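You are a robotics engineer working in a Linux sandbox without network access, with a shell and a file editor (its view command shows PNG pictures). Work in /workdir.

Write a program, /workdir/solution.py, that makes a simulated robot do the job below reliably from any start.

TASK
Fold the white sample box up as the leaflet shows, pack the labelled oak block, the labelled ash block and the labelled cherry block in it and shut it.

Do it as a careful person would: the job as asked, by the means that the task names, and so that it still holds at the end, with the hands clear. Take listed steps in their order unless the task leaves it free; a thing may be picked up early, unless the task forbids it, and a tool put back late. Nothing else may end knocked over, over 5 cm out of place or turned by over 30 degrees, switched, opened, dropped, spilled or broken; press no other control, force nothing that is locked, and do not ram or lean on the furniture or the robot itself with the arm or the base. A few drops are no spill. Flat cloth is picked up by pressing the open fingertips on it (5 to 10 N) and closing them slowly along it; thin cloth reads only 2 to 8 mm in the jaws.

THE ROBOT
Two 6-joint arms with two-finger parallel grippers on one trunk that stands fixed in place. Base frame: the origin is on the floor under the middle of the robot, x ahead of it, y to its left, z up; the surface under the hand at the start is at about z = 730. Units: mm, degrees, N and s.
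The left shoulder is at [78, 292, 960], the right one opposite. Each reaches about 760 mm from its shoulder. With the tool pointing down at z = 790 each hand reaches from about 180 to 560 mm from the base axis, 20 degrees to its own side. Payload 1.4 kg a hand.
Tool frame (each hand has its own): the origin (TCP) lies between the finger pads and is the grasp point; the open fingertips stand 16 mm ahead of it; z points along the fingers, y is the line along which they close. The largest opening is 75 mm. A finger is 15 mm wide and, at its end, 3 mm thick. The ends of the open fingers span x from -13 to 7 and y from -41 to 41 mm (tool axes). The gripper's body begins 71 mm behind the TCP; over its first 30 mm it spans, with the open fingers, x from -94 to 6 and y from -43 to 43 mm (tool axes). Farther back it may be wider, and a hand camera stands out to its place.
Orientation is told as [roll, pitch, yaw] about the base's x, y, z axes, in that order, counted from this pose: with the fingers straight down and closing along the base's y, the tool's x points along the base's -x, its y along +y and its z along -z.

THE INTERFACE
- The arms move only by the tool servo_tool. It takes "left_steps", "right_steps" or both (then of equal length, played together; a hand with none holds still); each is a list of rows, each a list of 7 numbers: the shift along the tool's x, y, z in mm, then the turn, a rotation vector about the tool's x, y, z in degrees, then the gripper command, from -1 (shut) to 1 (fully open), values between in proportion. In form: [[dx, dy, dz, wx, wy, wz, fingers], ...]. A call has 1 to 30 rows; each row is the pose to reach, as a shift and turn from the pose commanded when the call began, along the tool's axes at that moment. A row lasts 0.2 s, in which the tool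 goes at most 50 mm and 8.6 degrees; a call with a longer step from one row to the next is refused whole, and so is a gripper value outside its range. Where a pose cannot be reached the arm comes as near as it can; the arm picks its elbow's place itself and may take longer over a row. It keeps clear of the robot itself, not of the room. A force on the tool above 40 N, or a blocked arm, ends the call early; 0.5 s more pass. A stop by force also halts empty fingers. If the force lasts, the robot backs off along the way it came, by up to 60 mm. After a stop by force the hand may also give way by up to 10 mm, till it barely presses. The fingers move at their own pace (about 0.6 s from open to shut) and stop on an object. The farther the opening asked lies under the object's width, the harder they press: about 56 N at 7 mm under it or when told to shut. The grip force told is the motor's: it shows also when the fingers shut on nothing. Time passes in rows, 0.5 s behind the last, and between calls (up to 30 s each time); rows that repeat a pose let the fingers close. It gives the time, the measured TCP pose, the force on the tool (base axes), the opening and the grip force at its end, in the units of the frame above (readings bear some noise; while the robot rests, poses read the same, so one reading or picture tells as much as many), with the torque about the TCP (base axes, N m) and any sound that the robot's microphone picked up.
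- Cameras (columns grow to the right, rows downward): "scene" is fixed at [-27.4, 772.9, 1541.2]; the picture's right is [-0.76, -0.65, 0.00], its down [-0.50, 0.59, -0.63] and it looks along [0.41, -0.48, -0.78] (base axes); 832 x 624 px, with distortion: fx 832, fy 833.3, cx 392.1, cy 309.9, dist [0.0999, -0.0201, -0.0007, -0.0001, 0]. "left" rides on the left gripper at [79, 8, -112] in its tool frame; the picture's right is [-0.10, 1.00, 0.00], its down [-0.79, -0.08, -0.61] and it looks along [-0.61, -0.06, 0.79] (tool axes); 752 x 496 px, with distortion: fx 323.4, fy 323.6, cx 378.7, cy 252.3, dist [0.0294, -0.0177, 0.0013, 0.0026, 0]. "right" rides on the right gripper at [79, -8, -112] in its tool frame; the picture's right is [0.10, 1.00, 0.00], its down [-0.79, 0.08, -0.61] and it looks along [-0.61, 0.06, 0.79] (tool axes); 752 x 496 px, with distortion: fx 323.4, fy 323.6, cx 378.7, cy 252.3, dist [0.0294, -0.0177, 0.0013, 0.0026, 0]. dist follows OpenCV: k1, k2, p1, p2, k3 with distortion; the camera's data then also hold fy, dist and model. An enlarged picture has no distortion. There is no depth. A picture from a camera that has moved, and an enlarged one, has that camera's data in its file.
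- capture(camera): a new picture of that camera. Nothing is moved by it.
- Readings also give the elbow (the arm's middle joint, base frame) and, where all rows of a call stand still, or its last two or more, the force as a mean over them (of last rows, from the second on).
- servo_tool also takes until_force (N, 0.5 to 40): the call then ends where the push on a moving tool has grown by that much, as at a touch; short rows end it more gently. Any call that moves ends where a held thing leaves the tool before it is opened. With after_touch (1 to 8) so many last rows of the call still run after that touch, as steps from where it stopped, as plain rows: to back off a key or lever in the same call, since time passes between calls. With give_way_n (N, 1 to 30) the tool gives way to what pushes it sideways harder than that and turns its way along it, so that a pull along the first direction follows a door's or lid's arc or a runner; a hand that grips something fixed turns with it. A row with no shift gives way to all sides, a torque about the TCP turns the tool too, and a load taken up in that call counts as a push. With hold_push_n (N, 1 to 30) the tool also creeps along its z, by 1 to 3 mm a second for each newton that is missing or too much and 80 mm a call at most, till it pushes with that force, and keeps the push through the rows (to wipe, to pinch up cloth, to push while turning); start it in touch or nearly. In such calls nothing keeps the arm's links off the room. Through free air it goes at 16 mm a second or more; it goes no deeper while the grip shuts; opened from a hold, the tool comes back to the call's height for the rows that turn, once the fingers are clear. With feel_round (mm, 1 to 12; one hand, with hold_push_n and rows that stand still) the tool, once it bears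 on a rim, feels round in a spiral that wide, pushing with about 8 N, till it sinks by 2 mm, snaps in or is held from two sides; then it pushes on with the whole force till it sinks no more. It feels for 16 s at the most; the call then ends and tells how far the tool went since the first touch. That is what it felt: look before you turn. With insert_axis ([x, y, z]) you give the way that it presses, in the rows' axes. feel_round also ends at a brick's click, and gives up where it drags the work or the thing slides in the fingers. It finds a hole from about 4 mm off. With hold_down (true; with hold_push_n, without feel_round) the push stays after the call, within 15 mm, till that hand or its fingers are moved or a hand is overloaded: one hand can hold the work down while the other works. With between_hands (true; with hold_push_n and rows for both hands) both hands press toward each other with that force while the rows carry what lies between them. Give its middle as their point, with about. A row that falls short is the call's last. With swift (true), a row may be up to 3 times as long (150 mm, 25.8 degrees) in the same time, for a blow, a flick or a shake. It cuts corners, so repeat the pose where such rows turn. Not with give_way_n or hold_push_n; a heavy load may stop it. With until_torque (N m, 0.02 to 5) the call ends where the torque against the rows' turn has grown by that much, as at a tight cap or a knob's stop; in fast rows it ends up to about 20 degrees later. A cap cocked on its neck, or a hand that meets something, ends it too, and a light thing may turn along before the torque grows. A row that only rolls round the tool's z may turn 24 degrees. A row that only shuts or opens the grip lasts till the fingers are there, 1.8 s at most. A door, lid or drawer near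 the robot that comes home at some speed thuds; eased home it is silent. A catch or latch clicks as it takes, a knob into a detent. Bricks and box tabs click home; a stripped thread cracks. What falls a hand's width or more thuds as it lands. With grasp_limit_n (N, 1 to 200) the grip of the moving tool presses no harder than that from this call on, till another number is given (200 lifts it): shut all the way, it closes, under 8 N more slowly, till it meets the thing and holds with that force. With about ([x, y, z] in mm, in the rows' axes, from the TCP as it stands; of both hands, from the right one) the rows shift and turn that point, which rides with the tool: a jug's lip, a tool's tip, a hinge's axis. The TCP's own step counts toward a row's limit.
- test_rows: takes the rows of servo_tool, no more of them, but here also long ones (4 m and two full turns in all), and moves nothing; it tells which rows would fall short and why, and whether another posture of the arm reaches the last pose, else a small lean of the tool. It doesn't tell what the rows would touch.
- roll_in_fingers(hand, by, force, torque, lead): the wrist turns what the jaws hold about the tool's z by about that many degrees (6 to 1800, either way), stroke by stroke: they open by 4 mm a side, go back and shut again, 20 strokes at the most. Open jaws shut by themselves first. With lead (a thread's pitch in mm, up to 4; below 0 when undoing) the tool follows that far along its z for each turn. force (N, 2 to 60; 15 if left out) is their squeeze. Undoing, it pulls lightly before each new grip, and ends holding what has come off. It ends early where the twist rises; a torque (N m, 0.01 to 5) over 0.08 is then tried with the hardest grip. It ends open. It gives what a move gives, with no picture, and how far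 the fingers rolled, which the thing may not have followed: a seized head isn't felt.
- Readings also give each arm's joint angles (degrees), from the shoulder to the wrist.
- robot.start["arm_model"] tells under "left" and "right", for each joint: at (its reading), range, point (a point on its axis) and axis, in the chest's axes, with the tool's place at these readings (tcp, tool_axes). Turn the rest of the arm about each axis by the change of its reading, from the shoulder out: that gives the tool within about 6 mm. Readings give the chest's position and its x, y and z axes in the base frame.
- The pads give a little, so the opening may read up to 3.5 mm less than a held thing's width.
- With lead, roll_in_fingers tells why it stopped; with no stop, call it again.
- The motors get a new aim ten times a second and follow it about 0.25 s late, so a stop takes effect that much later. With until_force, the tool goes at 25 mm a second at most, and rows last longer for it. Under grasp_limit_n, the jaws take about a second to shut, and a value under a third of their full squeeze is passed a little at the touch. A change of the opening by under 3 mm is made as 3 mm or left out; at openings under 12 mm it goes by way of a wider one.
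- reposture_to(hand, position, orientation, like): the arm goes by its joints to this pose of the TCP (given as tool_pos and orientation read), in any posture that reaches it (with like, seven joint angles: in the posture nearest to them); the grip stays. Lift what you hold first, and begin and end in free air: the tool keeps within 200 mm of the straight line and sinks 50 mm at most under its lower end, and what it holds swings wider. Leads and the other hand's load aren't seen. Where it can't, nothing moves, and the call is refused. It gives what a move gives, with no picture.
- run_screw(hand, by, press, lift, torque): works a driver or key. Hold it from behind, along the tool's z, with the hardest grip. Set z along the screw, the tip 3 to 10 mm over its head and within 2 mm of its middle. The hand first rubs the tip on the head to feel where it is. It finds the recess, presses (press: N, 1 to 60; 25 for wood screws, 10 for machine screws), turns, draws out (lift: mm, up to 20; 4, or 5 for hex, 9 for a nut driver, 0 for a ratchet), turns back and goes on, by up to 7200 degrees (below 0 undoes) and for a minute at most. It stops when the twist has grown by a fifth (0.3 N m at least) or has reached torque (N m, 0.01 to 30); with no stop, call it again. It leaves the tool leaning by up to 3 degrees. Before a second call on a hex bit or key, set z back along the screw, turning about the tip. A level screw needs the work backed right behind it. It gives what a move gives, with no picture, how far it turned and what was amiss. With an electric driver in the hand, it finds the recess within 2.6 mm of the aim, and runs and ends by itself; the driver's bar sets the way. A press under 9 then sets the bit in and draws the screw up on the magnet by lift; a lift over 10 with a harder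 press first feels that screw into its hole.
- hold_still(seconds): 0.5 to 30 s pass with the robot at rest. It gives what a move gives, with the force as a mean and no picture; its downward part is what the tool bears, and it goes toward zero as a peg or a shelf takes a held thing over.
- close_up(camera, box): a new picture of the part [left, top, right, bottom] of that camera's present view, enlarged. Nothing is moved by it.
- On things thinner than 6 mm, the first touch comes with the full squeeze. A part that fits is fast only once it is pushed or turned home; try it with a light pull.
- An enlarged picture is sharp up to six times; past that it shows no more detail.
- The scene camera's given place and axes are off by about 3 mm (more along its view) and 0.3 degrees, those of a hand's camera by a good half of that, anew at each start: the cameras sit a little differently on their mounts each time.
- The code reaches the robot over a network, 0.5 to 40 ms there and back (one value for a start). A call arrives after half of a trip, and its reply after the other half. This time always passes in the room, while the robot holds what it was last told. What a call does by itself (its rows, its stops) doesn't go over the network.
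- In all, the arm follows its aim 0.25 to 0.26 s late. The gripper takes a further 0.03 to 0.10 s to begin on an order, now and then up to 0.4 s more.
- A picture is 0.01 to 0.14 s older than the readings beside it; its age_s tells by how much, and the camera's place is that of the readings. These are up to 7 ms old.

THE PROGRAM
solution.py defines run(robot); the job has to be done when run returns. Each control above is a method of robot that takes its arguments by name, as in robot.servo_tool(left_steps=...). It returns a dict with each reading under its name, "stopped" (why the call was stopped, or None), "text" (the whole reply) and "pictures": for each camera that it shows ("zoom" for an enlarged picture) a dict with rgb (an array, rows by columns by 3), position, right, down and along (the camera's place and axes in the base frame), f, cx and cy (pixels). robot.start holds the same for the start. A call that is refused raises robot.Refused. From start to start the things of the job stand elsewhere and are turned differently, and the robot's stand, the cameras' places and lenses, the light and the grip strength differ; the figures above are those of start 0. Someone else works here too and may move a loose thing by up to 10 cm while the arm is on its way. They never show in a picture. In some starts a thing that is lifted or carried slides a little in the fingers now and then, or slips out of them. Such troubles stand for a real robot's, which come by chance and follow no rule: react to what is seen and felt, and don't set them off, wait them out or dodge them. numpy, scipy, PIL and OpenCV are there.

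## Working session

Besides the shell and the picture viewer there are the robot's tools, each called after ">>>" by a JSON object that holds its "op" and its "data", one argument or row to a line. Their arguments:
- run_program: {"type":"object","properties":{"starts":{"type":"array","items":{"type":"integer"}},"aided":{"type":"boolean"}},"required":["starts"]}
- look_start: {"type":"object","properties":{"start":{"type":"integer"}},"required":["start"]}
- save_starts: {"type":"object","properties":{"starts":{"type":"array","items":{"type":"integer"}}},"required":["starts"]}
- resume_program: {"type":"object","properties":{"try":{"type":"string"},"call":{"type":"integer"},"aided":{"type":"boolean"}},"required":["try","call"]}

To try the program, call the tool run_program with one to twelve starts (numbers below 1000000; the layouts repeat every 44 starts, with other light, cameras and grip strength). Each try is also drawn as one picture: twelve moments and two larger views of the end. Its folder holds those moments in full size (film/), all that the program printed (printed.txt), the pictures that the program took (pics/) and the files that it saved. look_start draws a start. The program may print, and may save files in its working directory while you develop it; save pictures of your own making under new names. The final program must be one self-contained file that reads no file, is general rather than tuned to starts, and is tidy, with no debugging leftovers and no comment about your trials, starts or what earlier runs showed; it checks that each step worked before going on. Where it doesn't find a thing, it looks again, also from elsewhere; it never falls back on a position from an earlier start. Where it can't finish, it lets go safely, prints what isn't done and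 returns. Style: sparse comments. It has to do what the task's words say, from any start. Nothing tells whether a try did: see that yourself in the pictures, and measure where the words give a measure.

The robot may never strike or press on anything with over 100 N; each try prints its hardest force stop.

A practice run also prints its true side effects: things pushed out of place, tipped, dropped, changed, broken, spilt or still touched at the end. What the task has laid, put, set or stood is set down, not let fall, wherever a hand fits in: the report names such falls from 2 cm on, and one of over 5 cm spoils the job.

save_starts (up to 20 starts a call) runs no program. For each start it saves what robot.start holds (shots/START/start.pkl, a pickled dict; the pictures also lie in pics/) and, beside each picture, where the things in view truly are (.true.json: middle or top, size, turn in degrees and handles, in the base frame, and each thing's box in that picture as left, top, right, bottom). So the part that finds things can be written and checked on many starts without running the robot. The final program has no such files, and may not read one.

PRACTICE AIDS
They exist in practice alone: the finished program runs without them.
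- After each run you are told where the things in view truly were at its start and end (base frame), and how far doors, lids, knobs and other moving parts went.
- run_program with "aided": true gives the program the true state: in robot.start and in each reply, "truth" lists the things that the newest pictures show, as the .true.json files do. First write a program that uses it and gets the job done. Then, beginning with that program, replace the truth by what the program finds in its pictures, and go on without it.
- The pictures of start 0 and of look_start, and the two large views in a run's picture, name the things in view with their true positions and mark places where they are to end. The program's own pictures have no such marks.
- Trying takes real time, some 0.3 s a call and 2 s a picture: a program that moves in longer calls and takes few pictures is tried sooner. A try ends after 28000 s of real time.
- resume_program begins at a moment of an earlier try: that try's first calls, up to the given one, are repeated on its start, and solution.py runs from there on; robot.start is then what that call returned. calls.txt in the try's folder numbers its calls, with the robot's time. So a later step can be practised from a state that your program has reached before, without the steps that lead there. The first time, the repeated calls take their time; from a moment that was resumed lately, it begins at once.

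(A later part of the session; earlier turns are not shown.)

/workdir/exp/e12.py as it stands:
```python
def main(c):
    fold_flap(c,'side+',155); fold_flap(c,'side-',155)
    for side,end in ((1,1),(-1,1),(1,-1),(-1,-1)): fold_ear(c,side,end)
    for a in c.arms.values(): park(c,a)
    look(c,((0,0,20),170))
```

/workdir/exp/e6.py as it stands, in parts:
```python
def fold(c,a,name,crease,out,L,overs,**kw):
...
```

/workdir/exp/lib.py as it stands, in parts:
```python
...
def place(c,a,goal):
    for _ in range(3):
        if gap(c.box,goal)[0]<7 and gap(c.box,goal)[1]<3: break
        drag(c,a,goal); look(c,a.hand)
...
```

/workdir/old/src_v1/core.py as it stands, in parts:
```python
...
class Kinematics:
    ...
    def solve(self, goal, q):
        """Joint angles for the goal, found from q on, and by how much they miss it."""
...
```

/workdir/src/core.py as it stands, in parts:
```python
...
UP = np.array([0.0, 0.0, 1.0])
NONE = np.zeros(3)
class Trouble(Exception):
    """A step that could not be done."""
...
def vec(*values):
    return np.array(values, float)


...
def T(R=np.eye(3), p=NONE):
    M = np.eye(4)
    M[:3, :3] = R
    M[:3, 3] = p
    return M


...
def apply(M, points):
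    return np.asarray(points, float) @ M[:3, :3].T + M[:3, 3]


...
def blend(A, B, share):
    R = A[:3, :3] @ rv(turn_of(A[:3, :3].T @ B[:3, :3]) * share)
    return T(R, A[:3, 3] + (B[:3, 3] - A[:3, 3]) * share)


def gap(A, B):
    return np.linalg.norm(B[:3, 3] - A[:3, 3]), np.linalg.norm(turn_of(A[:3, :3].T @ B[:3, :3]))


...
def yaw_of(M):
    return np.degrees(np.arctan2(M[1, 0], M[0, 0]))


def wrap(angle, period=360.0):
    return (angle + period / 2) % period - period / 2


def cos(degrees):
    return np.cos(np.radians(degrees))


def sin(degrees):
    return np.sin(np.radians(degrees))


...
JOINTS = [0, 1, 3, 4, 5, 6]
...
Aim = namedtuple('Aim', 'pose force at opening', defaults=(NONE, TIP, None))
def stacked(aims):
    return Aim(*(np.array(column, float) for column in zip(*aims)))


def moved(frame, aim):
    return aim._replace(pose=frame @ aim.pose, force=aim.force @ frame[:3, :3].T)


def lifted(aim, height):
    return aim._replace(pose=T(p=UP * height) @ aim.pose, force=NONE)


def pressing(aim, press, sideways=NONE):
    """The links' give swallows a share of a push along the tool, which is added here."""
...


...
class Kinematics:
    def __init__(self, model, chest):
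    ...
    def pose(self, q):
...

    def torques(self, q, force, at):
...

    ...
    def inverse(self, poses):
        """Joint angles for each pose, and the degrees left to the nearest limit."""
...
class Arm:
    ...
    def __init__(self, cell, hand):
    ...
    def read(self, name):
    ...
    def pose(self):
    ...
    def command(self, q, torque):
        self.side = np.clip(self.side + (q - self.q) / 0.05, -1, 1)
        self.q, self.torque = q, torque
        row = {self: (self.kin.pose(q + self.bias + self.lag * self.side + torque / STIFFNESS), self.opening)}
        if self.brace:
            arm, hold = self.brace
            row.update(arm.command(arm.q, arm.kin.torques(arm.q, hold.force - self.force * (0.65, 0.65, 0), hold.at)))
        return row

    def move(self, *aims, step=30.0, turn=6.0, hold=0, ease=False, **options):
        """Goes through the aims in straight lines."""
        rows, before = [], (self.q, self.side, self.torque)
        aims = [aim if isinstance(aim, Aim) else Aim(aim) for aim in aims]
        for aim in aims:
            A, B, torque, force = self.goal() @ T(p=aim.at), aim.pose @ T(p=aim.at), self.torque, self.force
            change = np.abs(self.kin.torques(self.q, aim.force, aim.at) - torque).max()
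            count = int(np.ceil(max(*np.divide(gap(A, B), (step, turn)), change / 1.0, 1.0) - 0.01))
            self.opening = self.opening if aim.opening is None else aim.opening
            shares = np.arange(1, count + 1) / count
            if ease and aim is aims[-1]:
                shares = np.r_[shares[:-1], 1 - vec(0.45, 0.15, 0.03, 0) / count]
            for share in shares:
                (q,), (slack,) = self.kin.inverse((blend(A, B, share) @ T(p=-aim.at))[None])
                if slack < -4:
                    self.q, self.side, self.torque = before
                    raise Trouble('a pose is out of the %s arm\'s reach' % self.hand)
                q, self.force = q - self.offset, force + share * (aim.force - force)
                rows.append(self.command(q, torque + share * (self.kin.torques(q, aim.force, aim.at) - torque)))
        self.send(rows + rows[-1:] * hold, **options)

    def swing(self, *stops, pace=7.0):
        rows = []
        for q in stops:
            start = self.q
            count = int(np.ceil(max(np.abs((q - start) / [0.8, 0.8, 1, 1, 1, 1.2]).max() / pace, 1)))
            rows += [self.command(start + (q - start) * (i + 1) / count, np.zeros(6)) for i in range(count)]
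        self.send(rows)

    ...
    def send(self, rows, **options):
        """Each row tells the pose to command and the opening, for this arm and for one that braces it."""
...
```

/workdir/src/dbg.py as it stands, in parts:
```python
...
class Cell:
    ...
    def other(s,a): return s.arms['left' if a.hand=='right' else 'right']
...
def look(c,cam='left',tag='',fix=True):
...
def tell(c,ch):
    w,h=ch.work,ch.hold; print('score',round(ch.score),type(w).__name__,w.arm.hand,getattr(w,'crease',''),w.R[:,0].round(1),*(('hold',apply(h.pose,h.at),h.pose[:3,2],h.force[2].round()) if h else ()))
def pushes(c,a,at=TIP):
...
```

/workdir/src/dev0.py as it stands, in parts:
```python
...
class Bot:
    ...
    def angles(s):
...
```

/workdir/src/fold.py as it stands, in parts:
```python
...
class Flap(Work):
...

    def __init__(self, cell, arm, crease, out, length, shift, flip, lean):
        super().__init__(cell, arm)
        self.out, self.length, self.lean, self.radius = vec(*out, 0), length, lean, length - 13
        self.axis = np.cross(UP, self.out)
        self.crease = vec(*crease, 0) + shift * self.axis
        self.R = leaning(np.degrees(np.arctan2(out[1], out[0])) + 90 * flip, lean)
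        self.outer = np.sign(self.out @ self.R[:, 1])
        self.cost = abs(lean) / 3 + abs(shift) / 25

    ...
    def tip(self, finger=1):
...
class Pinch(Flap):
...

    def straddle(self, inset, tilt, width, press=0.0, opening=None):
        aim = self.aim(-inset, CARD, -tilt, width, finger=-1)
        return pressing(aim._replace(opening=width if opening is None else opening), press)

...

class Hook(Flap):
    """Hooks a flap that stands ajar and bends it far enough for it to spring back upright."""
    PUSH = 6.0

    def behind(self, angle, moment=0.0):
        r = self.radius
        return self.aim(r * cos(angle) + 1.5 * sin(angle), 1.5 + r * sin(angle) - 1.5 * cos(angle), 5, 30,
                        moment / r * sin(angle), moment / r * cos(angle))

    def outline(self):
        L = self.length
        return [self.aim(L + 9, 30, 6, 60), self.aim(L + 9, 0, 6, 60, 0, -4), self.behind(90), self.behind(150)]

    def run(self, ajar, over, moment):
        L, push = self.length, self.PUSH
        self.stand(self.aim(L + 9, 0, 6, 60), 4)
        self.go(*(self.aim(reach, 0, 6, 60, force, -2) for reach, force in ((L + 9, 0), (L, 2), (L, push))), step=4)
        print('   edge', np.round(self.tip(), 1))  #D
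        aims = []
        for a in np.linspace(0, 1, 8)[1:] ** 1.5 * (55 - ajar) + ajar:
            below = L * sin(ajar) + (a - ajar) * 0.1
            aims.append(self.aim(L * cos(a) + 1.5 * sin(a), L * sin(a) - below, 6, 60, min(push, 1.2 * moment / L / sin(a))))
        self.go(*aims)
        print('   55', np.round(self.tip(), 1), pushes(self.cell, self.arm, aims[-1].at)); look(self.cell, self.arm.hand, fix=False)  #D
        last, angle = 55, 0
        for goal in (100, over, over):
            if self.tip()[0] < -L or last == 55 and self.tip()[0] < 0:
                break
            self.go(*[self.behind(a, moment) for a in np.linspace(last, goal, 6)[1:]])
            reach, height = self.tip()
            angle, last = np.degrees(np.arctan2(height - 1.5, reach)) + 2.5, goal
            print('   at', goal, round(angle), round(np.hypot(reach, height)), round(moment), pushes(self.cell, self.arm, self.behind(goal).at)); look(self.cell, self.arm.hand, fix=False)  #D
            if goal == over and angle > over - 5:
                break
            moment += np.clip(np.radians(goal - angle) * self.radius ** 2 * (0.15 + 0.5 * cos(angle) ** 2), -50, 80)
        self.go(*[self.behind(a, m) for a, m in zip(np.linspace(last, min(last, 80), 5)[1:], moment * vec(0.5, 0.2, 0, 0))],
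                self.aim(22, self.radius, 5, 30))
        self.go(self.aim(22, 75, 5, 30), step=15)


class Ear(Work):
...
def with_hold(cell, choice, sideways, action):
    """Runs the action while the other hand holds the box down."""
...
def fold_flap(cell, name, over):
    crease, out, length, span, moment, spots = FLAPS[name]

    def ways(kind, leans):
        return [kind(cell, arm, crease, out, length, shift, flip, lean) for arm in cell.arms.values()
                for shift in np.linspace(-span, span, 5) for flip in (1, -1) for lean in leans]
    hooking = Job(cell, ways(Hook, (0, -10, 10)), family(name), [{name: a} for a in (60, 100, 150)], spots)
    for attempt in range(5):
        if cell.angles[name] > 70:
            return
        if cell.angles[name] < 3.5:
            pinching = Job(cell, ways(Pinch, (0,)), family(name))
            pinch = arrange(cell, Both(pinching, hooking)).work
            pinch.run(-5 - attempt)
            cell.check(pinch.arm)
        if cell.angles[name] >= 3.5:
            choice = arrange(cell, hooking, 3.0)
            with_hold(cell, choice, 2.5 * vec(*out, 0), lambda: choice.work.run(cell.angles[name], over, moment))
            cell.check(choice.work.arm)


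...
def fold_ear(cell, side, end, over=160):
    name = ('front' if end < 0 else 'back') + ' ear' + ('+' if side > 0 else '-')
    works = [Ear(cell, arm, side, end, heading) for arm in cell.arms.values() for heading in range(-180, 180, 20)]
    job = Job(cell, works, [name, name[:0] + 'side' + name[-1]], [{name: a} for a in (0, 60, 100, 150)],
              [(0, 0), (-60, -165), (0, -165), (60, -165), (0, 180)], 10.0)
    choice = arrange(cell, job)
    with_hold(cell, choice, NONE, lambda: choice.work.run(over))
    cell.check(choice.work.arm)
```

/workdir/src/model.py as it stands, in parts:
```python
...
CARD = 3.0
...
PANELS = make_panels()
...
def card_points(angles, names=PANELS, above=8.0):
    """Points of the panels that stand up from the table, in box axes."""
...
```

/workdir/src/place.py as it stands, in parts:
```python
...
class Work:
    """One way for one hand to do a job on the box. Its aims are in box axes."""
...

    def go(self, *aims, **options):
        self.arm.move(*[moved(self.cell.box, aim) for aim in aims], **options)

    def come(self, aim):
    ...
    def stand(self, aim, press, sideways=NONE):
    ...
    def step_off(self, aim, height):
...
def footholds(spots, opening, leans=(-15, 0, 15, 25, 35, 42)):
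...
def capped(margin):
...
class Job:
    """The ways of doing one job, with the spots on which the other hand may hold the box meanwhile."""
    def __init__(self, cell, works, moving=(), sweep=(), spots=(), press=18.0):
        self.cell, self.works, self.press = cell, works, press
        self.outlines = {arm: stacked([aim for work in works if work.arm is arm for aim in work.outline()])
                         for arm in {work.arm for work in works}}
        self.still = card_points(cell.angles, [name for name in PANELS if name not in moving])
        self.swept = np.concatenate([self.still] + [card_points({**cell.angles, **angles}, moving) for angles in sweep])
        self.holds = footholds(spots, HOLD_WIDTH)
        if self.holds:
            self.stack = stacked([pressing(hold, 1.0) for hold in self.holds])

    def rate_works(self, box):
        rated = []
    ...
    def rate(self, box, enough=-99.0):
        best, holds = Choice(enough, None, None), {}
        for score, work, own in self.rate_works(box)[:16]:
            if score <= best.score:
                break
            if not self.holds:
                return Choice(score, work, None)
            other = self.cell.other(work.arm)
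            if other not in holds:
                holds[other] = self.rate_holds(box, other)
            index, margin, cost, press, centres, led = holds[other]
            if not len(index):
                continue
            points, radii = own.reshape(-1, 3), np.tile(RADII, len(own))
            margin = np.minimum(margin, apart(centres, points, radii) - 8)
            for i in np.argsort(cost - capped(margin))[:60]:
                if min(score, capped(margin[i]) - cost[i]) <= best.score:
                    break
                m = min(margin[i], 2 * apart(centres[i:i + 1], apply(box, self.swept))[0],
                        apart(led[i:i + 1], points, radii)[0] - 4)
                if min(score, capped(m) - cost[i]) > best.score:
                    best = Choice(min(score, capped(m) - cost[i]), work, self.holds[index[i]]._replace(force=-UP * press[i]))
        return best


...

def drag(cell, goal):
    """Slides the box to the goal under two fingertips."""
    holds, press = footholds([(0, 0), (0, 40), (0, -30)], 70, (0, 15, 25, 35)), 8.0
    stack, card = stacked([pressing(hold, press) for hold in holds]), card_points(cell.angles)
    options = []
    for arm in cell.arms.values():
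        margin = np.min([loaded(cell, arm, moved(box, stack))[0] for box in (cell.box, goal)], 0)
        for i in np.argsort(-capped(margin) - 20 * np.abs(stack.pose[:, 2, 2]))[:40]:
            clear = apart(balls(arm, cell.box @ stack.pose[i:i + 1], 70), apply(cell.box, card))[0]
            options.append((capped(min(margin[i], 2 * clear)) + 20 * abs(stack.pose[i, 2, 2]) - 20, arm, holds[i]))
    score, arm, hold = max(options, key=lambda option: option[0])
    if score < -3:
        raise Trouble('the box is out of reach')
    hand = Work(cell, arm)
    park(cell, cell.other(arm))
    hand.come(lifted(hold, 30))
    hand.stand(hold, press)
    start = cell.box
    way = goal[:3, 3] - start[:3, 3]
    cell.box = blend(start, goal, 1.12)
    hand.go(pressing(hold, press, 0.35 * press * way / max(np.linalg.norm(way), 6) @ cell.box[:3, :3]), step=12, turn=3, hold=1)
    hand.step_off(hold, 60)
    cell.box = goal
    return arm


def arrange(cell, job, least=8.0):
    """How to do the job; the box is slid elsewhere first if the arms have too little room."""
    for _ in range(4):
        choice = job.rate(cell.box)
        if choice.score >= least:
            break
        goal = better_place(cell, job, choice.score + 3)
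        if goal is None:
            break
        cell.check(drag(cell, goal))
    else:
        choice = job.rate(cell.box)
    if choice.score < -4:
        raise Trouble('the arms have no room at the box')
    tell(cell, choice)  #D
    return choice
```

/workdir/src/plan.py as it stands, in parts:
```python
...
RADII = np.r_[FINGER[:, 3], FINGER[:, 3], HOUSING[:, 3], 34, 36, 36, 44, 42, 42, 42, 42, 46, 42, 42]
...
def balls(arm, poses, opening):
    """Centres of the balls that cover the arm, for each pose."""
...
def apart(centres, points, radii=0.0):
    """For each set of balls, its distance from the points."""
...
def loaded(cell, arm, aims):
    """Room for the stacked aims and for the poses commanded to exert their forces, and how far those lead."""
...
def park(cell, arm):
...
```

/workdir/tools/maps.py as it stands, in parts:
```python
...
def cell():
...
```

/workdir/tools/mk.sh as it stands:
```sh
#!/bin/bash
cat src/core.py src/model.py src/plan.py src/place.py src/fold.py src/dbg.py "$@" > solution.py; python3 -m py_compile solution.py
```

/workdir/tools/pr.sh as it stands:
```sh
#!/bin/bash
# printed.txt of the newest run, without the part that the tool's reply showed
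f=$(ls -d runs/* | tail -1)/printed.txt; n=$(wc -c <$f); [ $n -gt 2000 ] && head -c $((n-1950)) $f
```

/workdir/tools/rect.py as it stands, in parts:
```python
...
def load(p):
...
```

>>> {"op": "run_program", "data": {
  "starts": [0],
  "aided": true
}}

```text
start 0: the program ran to its end; ended at 166 s after 95 calls; force stops 0; side effects: none; picture: runs/027_start0/film.png
truly, at the start (base frame, mm): white sample box middle [336.0, 246.0, 731.0], turned -7.0 degrees; labelled oak block middle [517.0, -143.0, 751.0], turned 71.0 degrees; white sample box inside top [336.0, 248.0, 733.0], turned -7.0 degrees; labelled ash block middle [441.0, -117.0, 751.0], turned 71.0 degrees; labelled cherry block middle [366.0, -90.0, 751.0], turned 71.0 degrees; order board middle [441.0, -117.0, 736.0], turned 71.0 degrees; white sample box inner wall middle [317.0, 82.0, 731.0], turned to 0.0 degrees (shut 90.0, open 0.0); white sample box front wall middle [324.0, 136.0, 731.0], turned to -0.0 degrees (shut 90.0, open 0.0); white sample box wall top middle [320.0, 109.0, 731.0], turned to -0.0 degrees (shut 90.0, open 0.0); white sample box left front ear middle [204.0, 148.0, 731.0], turned to -0.0 degrees (shut 90.0, open 0.0); white sample box left side middle [216.0, 260.0, 731.0], turned to 0.0 degrees (shut 90.0, open 0.0); white sample box right front ear middle [443.0, 121.0, 731.0], turned to -0.0 degrees (shut 90.0, open 0.0); white sample box right side middle [456.0, 232.0, 731.0], turned to 0.0 degrees (shut 90.0, open 0.0); white sample box back wall middle [349.0, 356.0, 731.0], turned to -0.0 degrees (shut 90.0, open 0.0); white sample box left back ear middle [229.0, 369.0, 731.0], turned to 0.0 degrees (shut 90.0, open 0.0);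 white sample box right back ear middle [469.0, 342.0, 731.0], turned to 0.0 degrees (shut 90.0, open 0.0)
truly, at the end (base frame, mm): white sample box middle [377.0, 265.0, 732.0], turned 8.0 degrees; labelled oak block middle [517.0, -143.0, 751.0], turned 71.0 degrees; white sample box inside top [377.0, 266.0, 733.0], turned 8.0 degrees; labelled ash block middle [441.0, -117.0, 751.0], turned 71.0 degrees; labelled cherry block middle [366.0, -90.0, 751.0], turned 71.0 degrees; white sample box back wall middle [362.0, 374.0, 731.0], turned to -0.0 degrees (shut 90.0, open 0.0); white sample box right side middle [497.0, 282.0, 732.0], turned to 0.0 degrees (shut 90.0, open 0.0); white sample box left side middle [258.0, 248.0, 732.0], turned to 0.0 degrees (shut 90.0, open 0.0); white sample box front wall middle [393.0, 155.0, 732.0], turned to 0.0 degrees (shut 90.0, open 0.0); white sample box wall top middle [397.0, 128.0, 732.0], turned to -0.0 degrees (shut 90.0, open 0.0); white sample box right back ear middle [481.0, 391.0, 732.0], turned to 0.1 degrees (shut 90.0, open 0.0); white sample box left back ear middle [243.0, 357.0, 732.0], turned to 0.0 degrees (shut 90.0, open 0.0); white sample box right front ear middle [513.0, 170.0, 732.0], turned to 0.0 degrees (shut 90.0, open 0.0); white sample box left front ear middle [274.0, 137.0, 732.0], turned to 0.0 degrees (shut 90.0, open 0.0); white sample box inner wall middle [401.0, 101.0, 732.0], turned to -0.0 degrees (shut 90.0, open 0.0); white sample box lid middle [347.0, 479.0, 731.0], turned to 0.0 degrees (shut 90.0, open 0.0)
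truly, parts that move: white sample box inner wall turns from 90 (shut) to 0 (open) degrees: 0 at the start, 0 to 0 on the way, -0 at the end; white sample box front wall turns from 90 (shut) to 0 (open) degrees: -0 at the start, -0 to 0.1 on the way, 0 at the end; white sample box wall top turns from 90 (shut) to 0 (open) degrees: -0 at the start, -0 to -0 on the way, -0 at the end; white sample box left front ear turns from 90 (shut) to 0 (open) degrees: -0 at the start, -0 to -0 on the way, 0 at the end; white sample box left side turns from 90 (shut) to 0 (open) degrees: 0 at the start, 0 to 0 on the way, 0 at the end; white sample box right front ear turns from 90 (shut) to 0 (open) degrees: -0 at the start, -0 to 0.1 on the way, 0 at the end; white sample box right side turns from 90 (shut) to 0 (open) degrees: 0 at the start, 0 to 10.7 on the way, 0 at the end; white sample box back wall turns from 90 (shut) to 0 (open) degrees: -0 at the start, -0 to -0 on the way, -0 at the end
score 24 Hook left [96.5 60.   0. ] [-0. -1.  0.] hold [-25. -45.   3.] [ 0.   0.4 -0.9] -18.0
   edge [39.8 -3.9] [-11.4   0.2   0. ]
   top [34.9  7.4] [-11.1  -1.5   2. ]
13 P12 tilt6 n3 +side=11 ([331.0, 249.0, 731.0], -4.0, 0)
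16   ([330.0, 249.0, 732.0], -3.0, 0)
score 24 Hook left [96.5 60.   0. ] [-0. -1.  0.] hold [-25. -45.   3.] [ 0.   0.4 -0.9] -18.0
   edge [44.9 -2.5] [-8.8  0.3 -0.3]
   top [-6.5  9. ] [-3.4  0.1  2.6]
29 P9 tilt6 n3  ([329.0, 250.0, 731.0], -2.0, 0)
32   ([329.0, 250.0, 732.0], -2.0, 0)
score 24 Hook left [96.5 60.   0. ] [-0. -1.  0.] hold [-25. -45.   3.] [ 0.   0.4 -0.9] -18.0
   edge [42.2 -1.7] [-11.1   0.3  -0.5]
   top [-48.3  24.9] [-1.9 -0.2 -0.7]
45 P12 tilt15 n3  ([322.0, 252.0, 731.0], 1.0, 0)
48   ([322.0, 252.0, 732.0], 1.0, 0)
score 22 Hook left [96.5 60.   0. ] [-0. -1.  0.] hold [-25. -45.   3.] [ 0.   0.6 -0.8] -16.0
   edge [39.5 -4.1] [-11.6   0.5   1.9]
   top [-44.5  27.7] [ 0.2 -0.6 -0.4]
58 P12 tilt6 n6  ([312.0, 253.0, 731.0], 6.0, 0)
61   ([312.0, 253.0, 732.0], 6.0, 0)
   searched 30 22 (array([360., 250.]), -9)
70   ([355.0, 245.0, 732.0], 7.0, 0)
   searched 25 19 (array([375., 275.]), 0)
78   ([377.0, 265.0, 732.0], 8.0, 0)
   searched 18 21 (array([375., 275.]), -9)
86   ([377.0, 265.0, 732.0], 8.0, 0)
   searched 18 21 (array([375., 275.]), -9)
94   ([377.0, 265.0, 732.0], 8.0, 0)
TROUBLE the arms have no room at the box
95   ([377.0, 265.0, 732.0], 8.0, 0)
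```

```bash
cd /workdir
python3 - <<'E'
s=open('src/core.py').read()
s=s.replace('''    def move(self, *aims, step=30.0''','''    def solve(self, pose):
        (q,), (slack,) = self.kin.inverse(pose[None])
        if slack < -4:
            raise Trouble('a pose is out of the %s arm\\'s reach' % self.hand)
        return q - self.offset

    def row(self, aim):
        q, self.force = self.solve(aim.pose), aim.force
        return self.command(q, self.kin.torques(q, aim.force, aim.at))

    def move(self, *aims, step=30.0''')
s=s.replace('''        rows, before = [], (self.q, self.side, self.torque)
        aims = [aim if isinstance(aim, Aim) else Aim(aim) for aim in aims]
''','''        rows = []
        for aim in aims:
            self.solve(aim.pose)
''')
s=s.replace('''                (q,), (slack,) = self.kin.inverse((blend(A, B, share) @ T(p=-aim.at))[None])
                if slack < -4:
                    self.q, self.side, self.torque = before
                    raise Trouble('a pose is out of the %s arm\\'s reach' % self.hand)
                q, self.force = q - self.offset, force + share * (aim.force - force)
''','''                q = self.kin.inverse((blend(A, B, share) @ T(p=-aim.at))[None])[0][0] - self.offset
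                self.force = force + share * (aim.force - force)
''')
s=s.replace("self.force * (0.65, 0.65, 0)","self.force * (0.5, 0.5, 0)")
open('src/core.py','w').write(s)

s=open('src/place.py').read()
a=s.index("def drag(cell"); b=s.index("def arrange(")
s=s[:a]+'''DRAG_SPOTS = {'inner': -163, 'front': -110, 'base': 0, 'back': 110, 'lid': 200}


def lies_flat(cell, name):
    return name == 'base' or cell.angles[name] < 4 and lies_flat(cell, PANELS[name][0])


def drag_holds(cell, arm, places, press):
    """For each spot on the flat panels, the arm's best foothold at all of the places."""
    card, found = apply(cell.box, card_points(cell.angles)), []
    for spot in [(u, v) for name, v in DRAG_SPOTS.items() if lies_flat(cell, name) for u in (-45, 0, 45)]:
        holds = footholds([spot], 0.0, (-12, 0, 12, 25, 35))
        stack = stacked([pressing(hold, press) for hold in holds])
        cost = 20 - 20 * np.abs(stack.pose[:, 2, 2])
        margin = np.min([loaded(cell, arm, moved(box, stack))[0] for box in places], 0)
        best = np.argsort(cost - capped(margin))[:12]
        centres = balls(arm, cell.box @ stack.pose[best], 0.0)
        scores = capped(np.minimum(margin[best], 2 * apart(centres, card))) - cost[best]
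        found += [(scores[i], Work(cell, arm), holds[best[i]], vec(*spot, 0), centres[i]) for i in np.argsort(-scores)[:2]]
    return found


def drag(cell, goal, press=7.0):
    """Slides the box to the goal under the fingertips; turning it takes both hands."""
    start, turn = cell.box, wrap(yaw_of(goal) - yaw_of(cell.box))
    options = []
    if abs(turn) > 4:
        left, right = (drag_holds(cell, arm, (start, goal), press) for arm in cell.arms.values())
        options = [(min(a[0], b[0], apart(a[4][None], b[4], RADII)[0] - 15) + min(a[3][1] - b[3][1], 320) / 40, (a, b))
                   for a in left for b in right if a[3][1] - b[3][1] >= 160]
    if not options or max(score for score, _ in options) < 8:
        goal, turn = T(start[:3, :3], goal[:3, 3]), 0.0
        options = [(a[0] - np.linalg.norm(a[3]) / 40, (a,)) for arm in cell.arms.values()
                   for a in drag_holds(cell, arm, (start, goal), press)]
    score, hands = max(options, key=lambda option: option[0])
    if score < -3:
        raise Trouble('the box is out of reach')
    if len(hands) == 1:
        park(cell, cell.other(hands[0][1].arm))
    for _, hand, hold, _, _ in hands:
        hand.come(lifted(hold, 25))
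    middle, rows = np.mean([spot for _, _, _, spot, _ in hands], 0), []
    for _, hand, hold, _, _ in hands:
        hand.stand(hold, press)
    count = int(max(gap(start, goal)[0] / 12, abs(turn) / 2.5)) + 2
    for share in [*np.linspace(0, 1.08, count), 1.08]:
        cell.box, row = blend(start, goal, share), {}
        for _, hand, hold, spot, _ in hands:
            way, lever = (apply(goal, spot) - apply(start, spot)) @ cell.box[:3, :3], spot - middle
            rub = way / max(np.linalg.norm(way), 15) + np.cross(UP, lever) * np.sign(turn) * 60 / max(lever @ lever, 1)
            row.update(hand.arm.row(moved(cell.box, pressing(hold, press, 0.35 * press * rub))))
        rows.append(row)
    hands[0][1].arm.send(rows)
    for _, hand, hold, _, _ in hands:
        hand.step_off(hold, 40)
    print('   dragged', len(hands), [(h[1].arm.hand[0], h[3][:2]) for h in hands])  #D
    cell.box = goal
    return hands[0][1].arm


'''+s[b:]
s=s.replace("""            margin = np.minimum(margin, apart(centres, points, radii) - 8)
""","""            margin = np.minimum(margin, apart(centres, points, radii) - 8)
            cost = cost + work.strain(self.spots[index])
""")
s=s.replace("""            self.stack = stacked([pressing(hold, 1.0) for hold in self.holds])
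""","""            self.stack = stacked([pressing(hold, 1.0) for hold in self.holds])
            self.spots = np.array([apply(hold.pose, hold.at) for hold in self.holds])
""")
s=s.replace("""    def go(self, *aims, **options):""","""    def strain(self, spots):
        \"\"\"What it costs to have the box held at these spots.\"\"\"
        return 0.0

    def go(self, *aims, **options):""")
open('src/place.py','w').write(s)

s=open('src/fold.py').read()
a=s.index("    def straddle"); b=s.index("class Hook")
s=s[:a]+'''    def straddle(self, inset, tilt, width, press=0.0, opening=None, outer_share=0.0):
        aim = self.aim(-inset, CARD, -tilt, width, finger=-1)
        return pressing(aim._replace(opening=width if opening is None else opening,
                                     at=aim.at + vec(0, self.outer * width * outer_share, 0)), press)

    def outline(self):
        inset = 68 - self.length
        return [self.straddle(inset, -3, 75, self.PRESS), self.straddle(inset, 14, 68, self.PRESS),
                lifted(self.straddle(inset, 0, 75), 30)]

    def run(self):
        L, press, inset = self.length, self.PRESS, 68 - self.length
        self.come(self.outline()[-1])
        self.stand(self.straddle(inset, -2.3, 75, outer_share=0.4), press)
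        level = tilt = np.degrees((self.tip()[1] - self.tip(-1)[1]) / 75)
        self.go(self.straddle(inset, level, 75, press, outer_share=0.13))
        self.go(self.straddle(inset, level - 0.3, 69, press, 0, 0.13), hold=4, grasp_limit_n=self.SQUEEZE)
        width = self.arm.read('opening')
        print('   shut', round(level, 1), width, self.arm.read('grasp_force'), np.round(self.tip(), 1), np.round(self.tip(-1), 1))  #D
        if width > L + 11 and self.arm.read('grasp_force') > 5:
            inset, aims = width - L, []
            for rise in np.arange(0, 17, 2):
                width, tilt = inset * cos(rise) + np.sqrt(L ** 2 - (inset * sin(rise)) ** 2), level + rise
                aims.append(self.straddle(inset, tilt, width, press, 0))
            self.go(*aims)
            print('   top', self.arm.read('opening'), self.arm.read('grasp_force'), np.round(self.tip(), 1)); look(self.cell, self.arm.hand, fix=False)  #D
        self.go(self.straddle(inset + 1, tilt, 75, 6), lifted(self.straddle(inset + 1, tilt, 75), 6),
                lifted(self.straddle(inset - 4, 0, 75), 30))


'''+s[b:]
s=s.replace("def __init__(self, cell, arm, crease, out, length, shift, flip, lean):\n        super().__init__(cell, arm)\n","def __init__(self, cell, arm, crease, out, length, shift, flip, lean, tilt=0):\n        super().__init__(cell, arm)\n        self.tilt = tilt\n")
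a=s.index("class Hook"); b=s.index("        last, angle = 55, 0")
s=s[:a]+'''class Hook(Flap):
    """Hooks a flap that stands ajar and bends it far enough for it to spring back upright."""

    def behind(self, angle, moment=0.0):
        r = self.radius
        return self.aim(r * cos(angle) + 1.5 * sin(angle), 1.5 + r * sin(angle) - 1.5 * cos(angle), 5, 30,
                        moment / r * sin(angle), moment / r * cos(angle))

    def strain(self, spots):
        return (22 - self.tilt) / 4 + np.abs((spots - self.crease) @ self.axis) / 25

    def outline(self):
        L = self.length
        return [self.aim(L + 9, 30, self.tilt, 60), self.aim(L + 9, 0, self.tilt, 60, 0, -4), self.behind(90), self.behind(150)]

    def run(self, ajar, over, moment):
        L, tilt, push = self.length, self.tilt, 9 - self.tilt / 9
        self.stand(self.aim(L + 9, 0, tilt, 60), 4)
        self.go(*(self.aim(reach, 0, tilt, 60, force, -2) for reach, force in ((L + 9, 0), (L, 2), (L, push))), step=4)
        print('   edge', np.round(self.tip(), 1))  #D
        aims = []
        for a in np.linspace(0, 1, 8)[1:] ** 1.5 * (55 - ajar) + ajar:
            below = L * sin(ajar) + (a - ajar) * 0.1
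            aims.append(self.aim(L * cos(a) + below * sin(tilt), L * sin(a) - below, tilt, 60, min(push, 1.2 * moment / L / sin(a))))
        self.go(*aims)
        print('   55', np.round(self.tip(), 1), pushes(self.cell, self.arm, aims[-1].at)); look(self.cell, self.arm.hand, fix=False)  #D
'''+s[b:]
s=s.replace("""    def ways(kind, leans):
        return [kind(cell, arm, crease, out, length, shift, flip, lean) for arm in cell.arms.values()
                for shift in np.linspace(-span, span, 5) for flip in (1, -1) for lean in leans]
    hooking = Job(cell, ways(Hook, (0, -10, 10)),""","""    def ways(kind, leans, tilts=(0,)):
        return [kind(cell, arm, crease, out, length, shift, flip, lean, tilt) for arm in cell.arms.values()
                for shift in np.linspace(-span, span, 5) for flip in (1, -1) for lean in leans for tilt in tilts]
    hooking = Job(cell, ways(Hook, (0, -10, 10), (8, 22)),""")
s=s.replace("pinch.run(-5 - attempt)","pinch.run()")
s=s.replace("with_hold(cell, choice, 2.5 * vec(*out, 0),","with_hold(cell, choice, NONE,")
s=s.replace("for attempt in range(5):","for _ in range(4):")
open('src/fold.py','w').write(s)
s=open('src/dbg.py').read()
s=s.replace("getattr(w,'crease',''),","getattr(w,'crease',''),getattr(w,'tilt',''),")
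open('src/dbg.py','w').write(s)
E
tools/mk.sh exp/e12.py && python3 tools/fake.py | grep -v '^[0-9]* *$' | tail -32
```

```text
score 16 Pinch left [96.5  0.   0. ] 0 [-0.  1.  0.]
   shut -2.3 0.0 0.1 [13.5  1.5] [13.5  1.5]
score 16 Hook left [96.5 60.   0. ] 8 [-0. -1.  0.] hold [-25. -45.   3.] [ 0.   0.4 -0.9] -18.0
   edge [47.  0.]
   55 [28.3 28.7] [-5.8  0.6  0.4]
   at 100 100 36 190 [-5.3  0.4 -0.1]
   at 155 155 35 190 [-2.3  0.1 -7.5]
   searched 70 15 (array([405., 200.]), 0)
   dragged 2 [('l', array([-45., 200.])), ('r', array([   0., -163.]))]
score 15 Pinch left [-96.5 -60.    0. ] 0 [0. 1. 0.]
   shut -2.3 0.0 0.1 [13.5  1.4] [13.5  1.4]
score 15 Hook left [-96.5  30.    0. ] 8 [-0. -1.  0.] hold [ 25. -45.   3.] [ 0.   0.7 -0.7] -15.0
   edge [47.  0.]
   55 [28.3 28.7] [5.5 1.5 7.1]
   at 100 100 36 190 [5.1 0.5 2.3]
   at 155 155 35 190 [ 2.6  0.2 -3. ]
score 27 Ear left   [-0.2  1.   0. ] hold [   0. -165.    3.] [ 0.  0. -1.] -10.0
67 ear l at [69.4 46.3 41. ] err [0. 0. 0.] F [ 0.6  0.  -0.7] g 0.0 0.1
score 27 Ear left   [-0.5 -0.9  0. ] hold [   0. -165.    3.] [ 0.  0. -1.] -10.0
77 ear l at [-66.9  47.1  41. ] err [0. 0. 0.] F [ 0.6  0.  -0.7] g 0.0 0.1
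score 14 Ear left   [-0.2 -1.   0. ] hold [ -60. -165.    3.] [ 0.6 -0.3 -0.7] -10.0
88 ear l at [ 69.4 -46.2  41. ] err [0. 0. 0.] F [ 0.6  0.  -0.7] g 0.0 0.1
score 19 Ear left   [-0.5 -0.9  0. ] hold [  60. -165.    3.] [-0.1  0.6 -0.8] -10.0
99 ear l at [-73.1 -44.9  41. ] err [0. 0. 0.] F [ 0.6  0.  -0.7] g 0.0 0.1
calls 86 time 221 cpu 9.1
```

>>> {"op": "run_program", "data": {
  "starts": [0],
  "aided": true
}}

```text
start 0: the program ran to its end; ended at 166 s after 83 calls; force stops 0; side effects: sample box is still touched; picture: runs/028_start0/film.png
truly, at the start (base frame, mm): white sample box middle [336.0, 246.0, 731.0], turned -7.0 degrees; labelled oak block middle [517.0, -143.0, 751.0], turned 71.0 degrees; white sample box inside top [336.0, 248.0, 733.0], turned -7.0 degrees; labelled ash block middle [441.0, -117.0, 751.0], turned 71.0 degrees; labelled cherry block middle [366.0, -90.0, 751.0], turned 71.0 degrees; order board middle [441.0, -117.0, 736.0], turned 71.0 degrees; white sample box inner wall middle [317.0, 82.0, 731.0], turned to 0.0 degrees (shut 90.0, open 0.0); white sample box front wall middle [324.0, 136.0, 731.0], turned to -0.0 degrees (shut 90.0, open 0.0); white sample box wall top middle [320.0, 109.0, 731.0], turned to -0.0 degrees (shut 90.0, open 0.0); white sample box left front ear middle [204.0, 148.0, 731.0], turned to -0.0 degrees (shut 90.0, open 0.0); white sample box left side middle [216.0, 260.0, 731.0], turned to 0.0 degrees (shut 90.0, open 0.0); white sample box right front ear middle [443.0, 121.0, 731.0], turned to -0.0 degrees (shut 90.0, open 0.0); white sample box right side middle [456.0, 232.0, 731.0], turned to 0.0 degrees (shut 90.0, open 0.0); white sample box back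 wall middle [349.0, 356.0, 731.0], turned to -0.0 degrees (shut 90.0, open 0.0); white sample box left back ear middle [229.0, 369.0, 731.0], turned to 0.0 degrees (shut 90.0, open 0.0); white sample box right back ear middle [469.0, 342.0, 731.0], turned to 0.0 degrees (shut 90.0, open 0.0)
truly, at the end (base frame, mm): white sample box middle [398.0, 207.0, 732.0], turned 0.0 degrees; labelled oak block middle [517.0, -143.0, 751.0], turned 71.0 degrees; white sample box inside top [397.0, 209.0, 733.0], turned 0.0 degrees; labelled ash block middle [441.0, -117.0, 751.0], turned 71.0 degrees; labelled cherry block middle [366.0, -90.0, 751.0], turned 71.0 degrees; white sample box left side middle [277.0, 206.0, 734.0], turned to 6.7 degrees (shut 90.0, open 0.0); white sample box front wall middle [398.0, 97.0, 732.0], turned to 0.0 degrees (shut 90.0, open 0.0); white sample box left back ear middle [276.0, 317.0, 734.0], turned to 0.0 degrees (shut 90.0, open 0.0); white sample box wall top middle [399.0, 69.0, 732.0], turned to -0.0 degrees (shut 90.0, open 0.0); white sample box right side middle [502.0, 208.0, 754.0], turned to 70.8 degrees (shut 90.0, open 0.0); white sample box right front ear middle [503.0, 96.0, 754.0], turned to -0.8 degrees (shut 90.0, open 0.0); white sample box inner wall middle [399.0, 42.0, 732.0], turned to -0.0 degrees (shut 90.0, open 0.0); white sample box left front ear middle [278.0, 94.0, 734.0], turned to 0.0 degrees (shut 90.0, open 0.0); white sample box back wall middle [397.0, 318.0, 732.0], turned to -0.0 degrees (shut 90.0, open 0.0); white sample box right back ear middle [501.0, 319.0, 754.0], turned to -0.8 degrees (shut 90.0, open 0.0); white sample box left lid wing middle [285.0, 426.0, 732.0], turned to 0.0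 degrees (shut 90.0, open 0.0)
truly, parts that move: white sample box inner wall turns from 90 (shut) to 0 (open) degrees: 0 at the start, 0 to 0 on the way, -0 at the end; white sample box front wall turns from 90 (shut) to 0 (open) degrees: -0 at the start, -0 to -0 on the way, 0 at the end; white sample box wall top turns from 90 (shut) to 0 (open) degrees: -0 at the start, -0 to -0 on the way, -0 at the end; white sample box left front ear turns from 90 (shut) to 0 (open) degrees: -0 at the start, -0 to -0 on the way, 0 at the end; white sample box left side turns from 90 (shut) to 0 (open) degrees: 0 at the start, 0 to 24.2 on the way, 6.7 at the end; white sample box right front ear turns from 90 (shut) to 0 (open) degrees: -0 at the start, -8.6 to -0 on the way, -0.8 at the end; white sample box right side turns from 90 (shut) to 0 (open) degrees: 0 at the start, 0 to 139.2 on the way, 70.8 at the end; white sample box back wall turns from 90 (shut) to 0 (open) degrees: -0 at the start, -0 to -0 on the way, -0 at the end
score 16 Pinch left [96.5  0.   0. ] 0 [-0.  1.  0.]
   shut -3.1 62.3 15.5 [47.8 -3.8] [-14.4  -1.2]
   top 59.8 10.4 [44.7 13.8]
9  +side=20 ([337.0, 246.0, 731.0], -7.0, 0)
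11  +side=4 ([336.0, 246.0, 732.0], -7.0, 0)
score 16 Hook left [96.5 60.   0. ] 8 [-0. -1.  0.] hold [-25. -45.   3.] [ 0.   0.4 -0.9] -18.0
   edge [42.6 -1.4]
   55 [28.2 26.3] [-6.2 -0.4  3.6]
23  +side=40 ([332.0, 249.0, 731.0], -4.0, 0)
   at 100 94 39 190 [-5.  -0.6 -0.3]
25  +side=82 ([332.0, 249.0, 731.0], -4.0, 0)
   at 155 153 41 208 [ -1.4  -1.  -11.2]
27  +be=-9 +side=139 +fe=-9 ([332.0, 249.0, 731.0], -4.0, 0)
31  +side=71 +be=-1 +fe=-1 ([332.0, 249.0, 732.0], -4.0, 0)
   searched 70 15 (array([405., 200.]), 0)
   dragged 1 [('l', array([0., 0.]))]
41  +side=71 +fe=-1 +be=-1 ([390.0, 212.0, 732.0], 0.0, 0)
score 10 Pinch left [-96.5 -60.    0. ] 0 [0. 1. 0.]
   shut -1.7 67.9 14.6 [50.2 -1.4] [-17.7  -0.1]
   top 46.6 0.1 [29.9 11.6]
49  +side=71 +fe=-1 +be=-1 ([388.0, 211.0, 731.0], 0.0, 0)
51  +fe=-1 +side=71 +be=-1 ([388.0, 211.0, 732.0], 0.0, 0)
   searched 74 15 (array([405., 200.]), 0)
   dragged 1 [('l', array([0., 0.]))]
59  +side=71 +fe=-1 +be=-1 ([397.0, 207.0, 732.0], 0.0, 0)
score 16 Pinch left [-96.5 -60.    0. ] 0 [0. 1. 0.]
   shut -1.8 69.7 15.8 [50.6 -2.1] [-19.1  -0.4]
   top 67.1 10.7 [45.9 17.4]
68  -side=24 +side=71 +fe=-1 +be=-1 ([396.0, 207.0, 731.0], 0.0, 0)
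70  -side=6 +fe=-1 +side=71 +be=-1 ([396.0, 207.0, 732.0], 0.0, 0)
score 16 Hook left [-96.5  30.    0. ] 8 [-0.  -1.   0.2] hold [ 25. -45.   3.] [ 0.   0.6 -0.8] -16.0
  !! 82 stopped in row 7 (right hand): the arm was blocked (hand on something outside); the commanded pose is now the measured one {}
TROUBLE the left arm was stopped
83  -side=7 +side=71 +fe=-1 +be=-1 ([398.0, 207.0, 732.0], 0.0, 0)
```

```bash
cd /workdir && tools/pr.sh
```

```text
(no output)
```

```bash
cd /workdir && cat > tools/lead.py <<'E'
import sys,pickle,glob,numpy as np
G={}; exec(open('/workdir/src/core.py').read(),G); globals().update(G)
np.set_printoptions(suppress=True,linewidth=170,precision=1)
st=pickle.load(open('/workdir/shots/0/start.pkl','rb')); K={h:Kinematics(st['arm_model'][h],vec(0,0,960)) for h in('left','right')}
for f in sorted(glob.glob('runs/0[12]*/log.pkl')):
    L=pickle.load(open(f,'rb'))
    if not L or 'arms' not in L[0]: continue
    best=(0,)
    for i,d in enumerate(L):
        for h in K:
            if 'sent' not in d['arms'][h] or h+'_joint angles' not in d: continue
            q=np.array(d[h+'_joint angles'])[JOINTS]; S=d['arms'][h]['sent']; dq=K[h].inverse(S[None])[0][0]-q
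            g=gap(S,K[h].pose(q))
            if d.get('stopped') and h in d['stopped']:
                p=L[i-1]; qp=np.array(p[h+'_joint angles'])[JOINTS]; Sp=p['arms'][h]['sent']
                print(f[5:8],i+1,h,d['stopped'][:50],'before',np.round(gap(Sp,K[h].pose(qp))),K[h].inverse(Sp[None])[0][0]-qp,'end',np.round(gap(S,K[h].pose(qp))),K[h].inverse(S[None])[0][0]-qp)
            elif not d.get('stopped') and g[0]>best[0] and not(i and L[i-1].get('stopped')): best=(round(g[0]),round(g[1]),dq,i+1,h)
    print(f[5:8],'max ok',best)
E
python3 tools/lead.py; grep -n -B1 -A1 "blocked" runs/028_start0/calls.txt | cut -c1-300
```

```text
013 max ok (112, 21, array([ 0.4,  4.6,  3.5, 12.4, -4.8,  2.7]), 11, 'left')
014 max ok (110, 21, array([ 0.6,  4.1,  4.1, 11.5, -5.1,  3.1]), 40, 'left')
015 20 left stopped in row 5 (left hand): the force on the too before [6. 1.] [-0.1 -1.   0.   0.3 -0.4  0.6] end [72.  7.] [ -0.1   8.2   3.1 -10.   -6.4   0.3]
015 22 left stopped in row 10 (left hand): the arm was blocked before [50.  5.] [ 0.1  5.2  2.9 -6.9 -4.7  0.1] end [180.   5.] [  3.1 -10.   42.9 -29.3  -1.    6.5]
015 33 left stopped in row 10 (left hand): the arm was blocked before [36.  6.] [ 0.   3.4  2.3 -9.7 -4.2 -0.4] end [157.   3.] [  3.1 -11.7  42.1 -32.1  -0.5   6.1]
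015 58 left stopped in row 9 (left hand): the force on the too before [15.  3.] [ 0.6 -0.6 -0.6 -1.4 -1.1  0.9] end [67.  5.] [  0.6   7.3   2.8 -14.5   0.1   1.2]
015 max ok (89, 19, array([  1.2,   4. ,  -0.4, -19.6,  -6.4,   4.9]), 108, 'left')
016 10 left stopped in row 4 (left hand): the arm was blocked  before [6. 1.] [-0.  -0.5 -0.7  0.9  1.   0.2] end [11. 16.] [  5.4 -13.7  15.9 -16.7   6.4   6.4]
016 18 left stopped in row 6 (left hand): the arm was blocked  before [6. 1.] [-0.3 -0.3 -0.8  1.6  0.9  0.2] end [16. 24.] [  6.6 -20.7  25.3 -27.3   7.8   8.7]
016 26 left stopped in row 6 (left hand): the arm was blocked  before [4. 1.] [-0.2 -0.4  0.2  0.6  0.7  0.1] end [19. 24.] [  6.7 -20.7  26.2 -28.3   7.6   8.6]
016 max ok (127, 109, array([-16.5,  25.2,  -0.6, -29.8,   3.8,  92. ]), 58, 'left')
017 29 left stopped in row 8 (left hand): the force on the too before [36.  5.] [-0.1  3.6  2.1 -6.  -4.7  0. ] end [119.   4.] [  2.5 -11.1  35.3 -27.3  -0.6   5.2]
017 max ok (156, 20, array([-0.7, 13.6,  2.4,  3.5,  2.6, -2.7]), 51, 'right')
018 max ok (89, 15, array([-0.5,  4.8,  3.6,  5.3,  7.6, -3.1]), 20, 'left')
019 max ok (164, 48, array([ 12.7,  14.7,  -2.9, -28.9,  -6.8, -30. ]), 1, 'right')
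020 max ok (7, 1, array([ 0.1, -1. ,  0.3, -0.5, -0.1, -0.4]), 11, 'left')
021 max ok (124, 17, array([0.5, 8.6, 4.3, 4.1, 1.1, 0.5]), 11, 'right')
022 max ok (128, 21, array([-0.4,  6.6,  3.4, 10.6,  0.4,  0.5]), 35, 'right')Traceback (most recent call last):
  File "/workdir/tools/lead.py", line 15, in <module>
    p=L[i-1]; qp=np.array(p[h+'_joint angles'])[JOINTS]; Sp=p['arms'][h]['sent']
                          ~^^^^^^^^^^^^^^^^^^^
KeyError: 'left_joint angles'
```

```bash
cd /workdir && sed -i "s/p=L\[i-1\];/p=[x for x in L[:i] if h+'_joint angles' in x][-1];/; s/runs\/0\[12\]\*/runs\/02[4-9]*/" tools/lead.py && python3 tools/lead.py; sed -n 79,83p runs/028_start0/calls.txt | cut -c1-250; python3 - <<'E'
import pickle,numpy as np
L=pickle.load(open('/workdir/runs/028_start0/log.pkl','rb'))
for i in (78,79,80,81): d=L[i]; print(i+1,d['right_force'],d['right_tool_pos'],d['right_joint angles'],d['arms']['right']['torque'].round(2))
E
```

```text
024 28 right stopped in row 17 (right hand): the arm was blocke before [12.  1.] [-0.4 -1.2  0.2 -0.2  0.2  0.1] end [182.  27.] [-1.  10.6  5.2 11.4 -4.5  0.2]
024 max ok (74, 13, array([-0.1,  4.7,  2.6,  4.2,  5. , -1. ]), 19, 'left')
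025 max ok (126, 19, array([-1.4,  7.3,  3.1,  8.1, -0.9, -0.3]), 47, 'right')
026 max ok (61, 5, array([  0.1,   6.9,   2.4, -10.8,   4.6,   1.2]), 46, 'left')
027 max ok (132, 20, array([0.3, 7.7, 3.8, 8.6, 1.4, 0.1]), 54, 'right')
028 82 right stopped in row 7 (right hand): the arm was blocked before [126.  18.] [0.4 7.3 4.6 6.  2.  0.6] end [147.  23.] [ 1.7  7.7  5.2  9.7 -1.4  1.7]
028 max ok (132, 18, array([0.2, 8.7, 4.5, 5.2, 0. , 0.2]), 16, 'right')
79 160.2 s servo_tool
80 161.6 s servo_tool
81 163.1 s servo_tool
82 165.7 s servo_tool
83 165.7 s capture
79 [2.1, 0.4, 19.7] [412.2, 166.4, 751.9] [49.4, 67.5, 0.0, 55.2, 29.5, 68.3, -38.7] [ 0.68 10.43  5.75  1.37  0.41  0.06]
80 [2.2, 0.0, 20.2] [412.2, 166.4, 752.0] [49.4, 67.5, 0.0, 55.2, 29.5, 68.3, -38.7] [ 0.68 10.43  5.75  1.37  0.41  0.06]
81 [-3.1, -5.6, 19.9] [412.4, 166.6, 752.4] [49.4, 67.9, 0.0, 54.3, 30.4, 68.3, -38.8] [ 0.74 10.42  5.74  1.37  0.39  0.06]
82 [3.4, 3.0, 0.9] [418.3, 173.7, 759.7] [49.4, 67.4, 0.0, 54.4, 28.4, 68.2, -38.9] [ 2.6  11.    6.59  2.02 -0.2   0.26]
```

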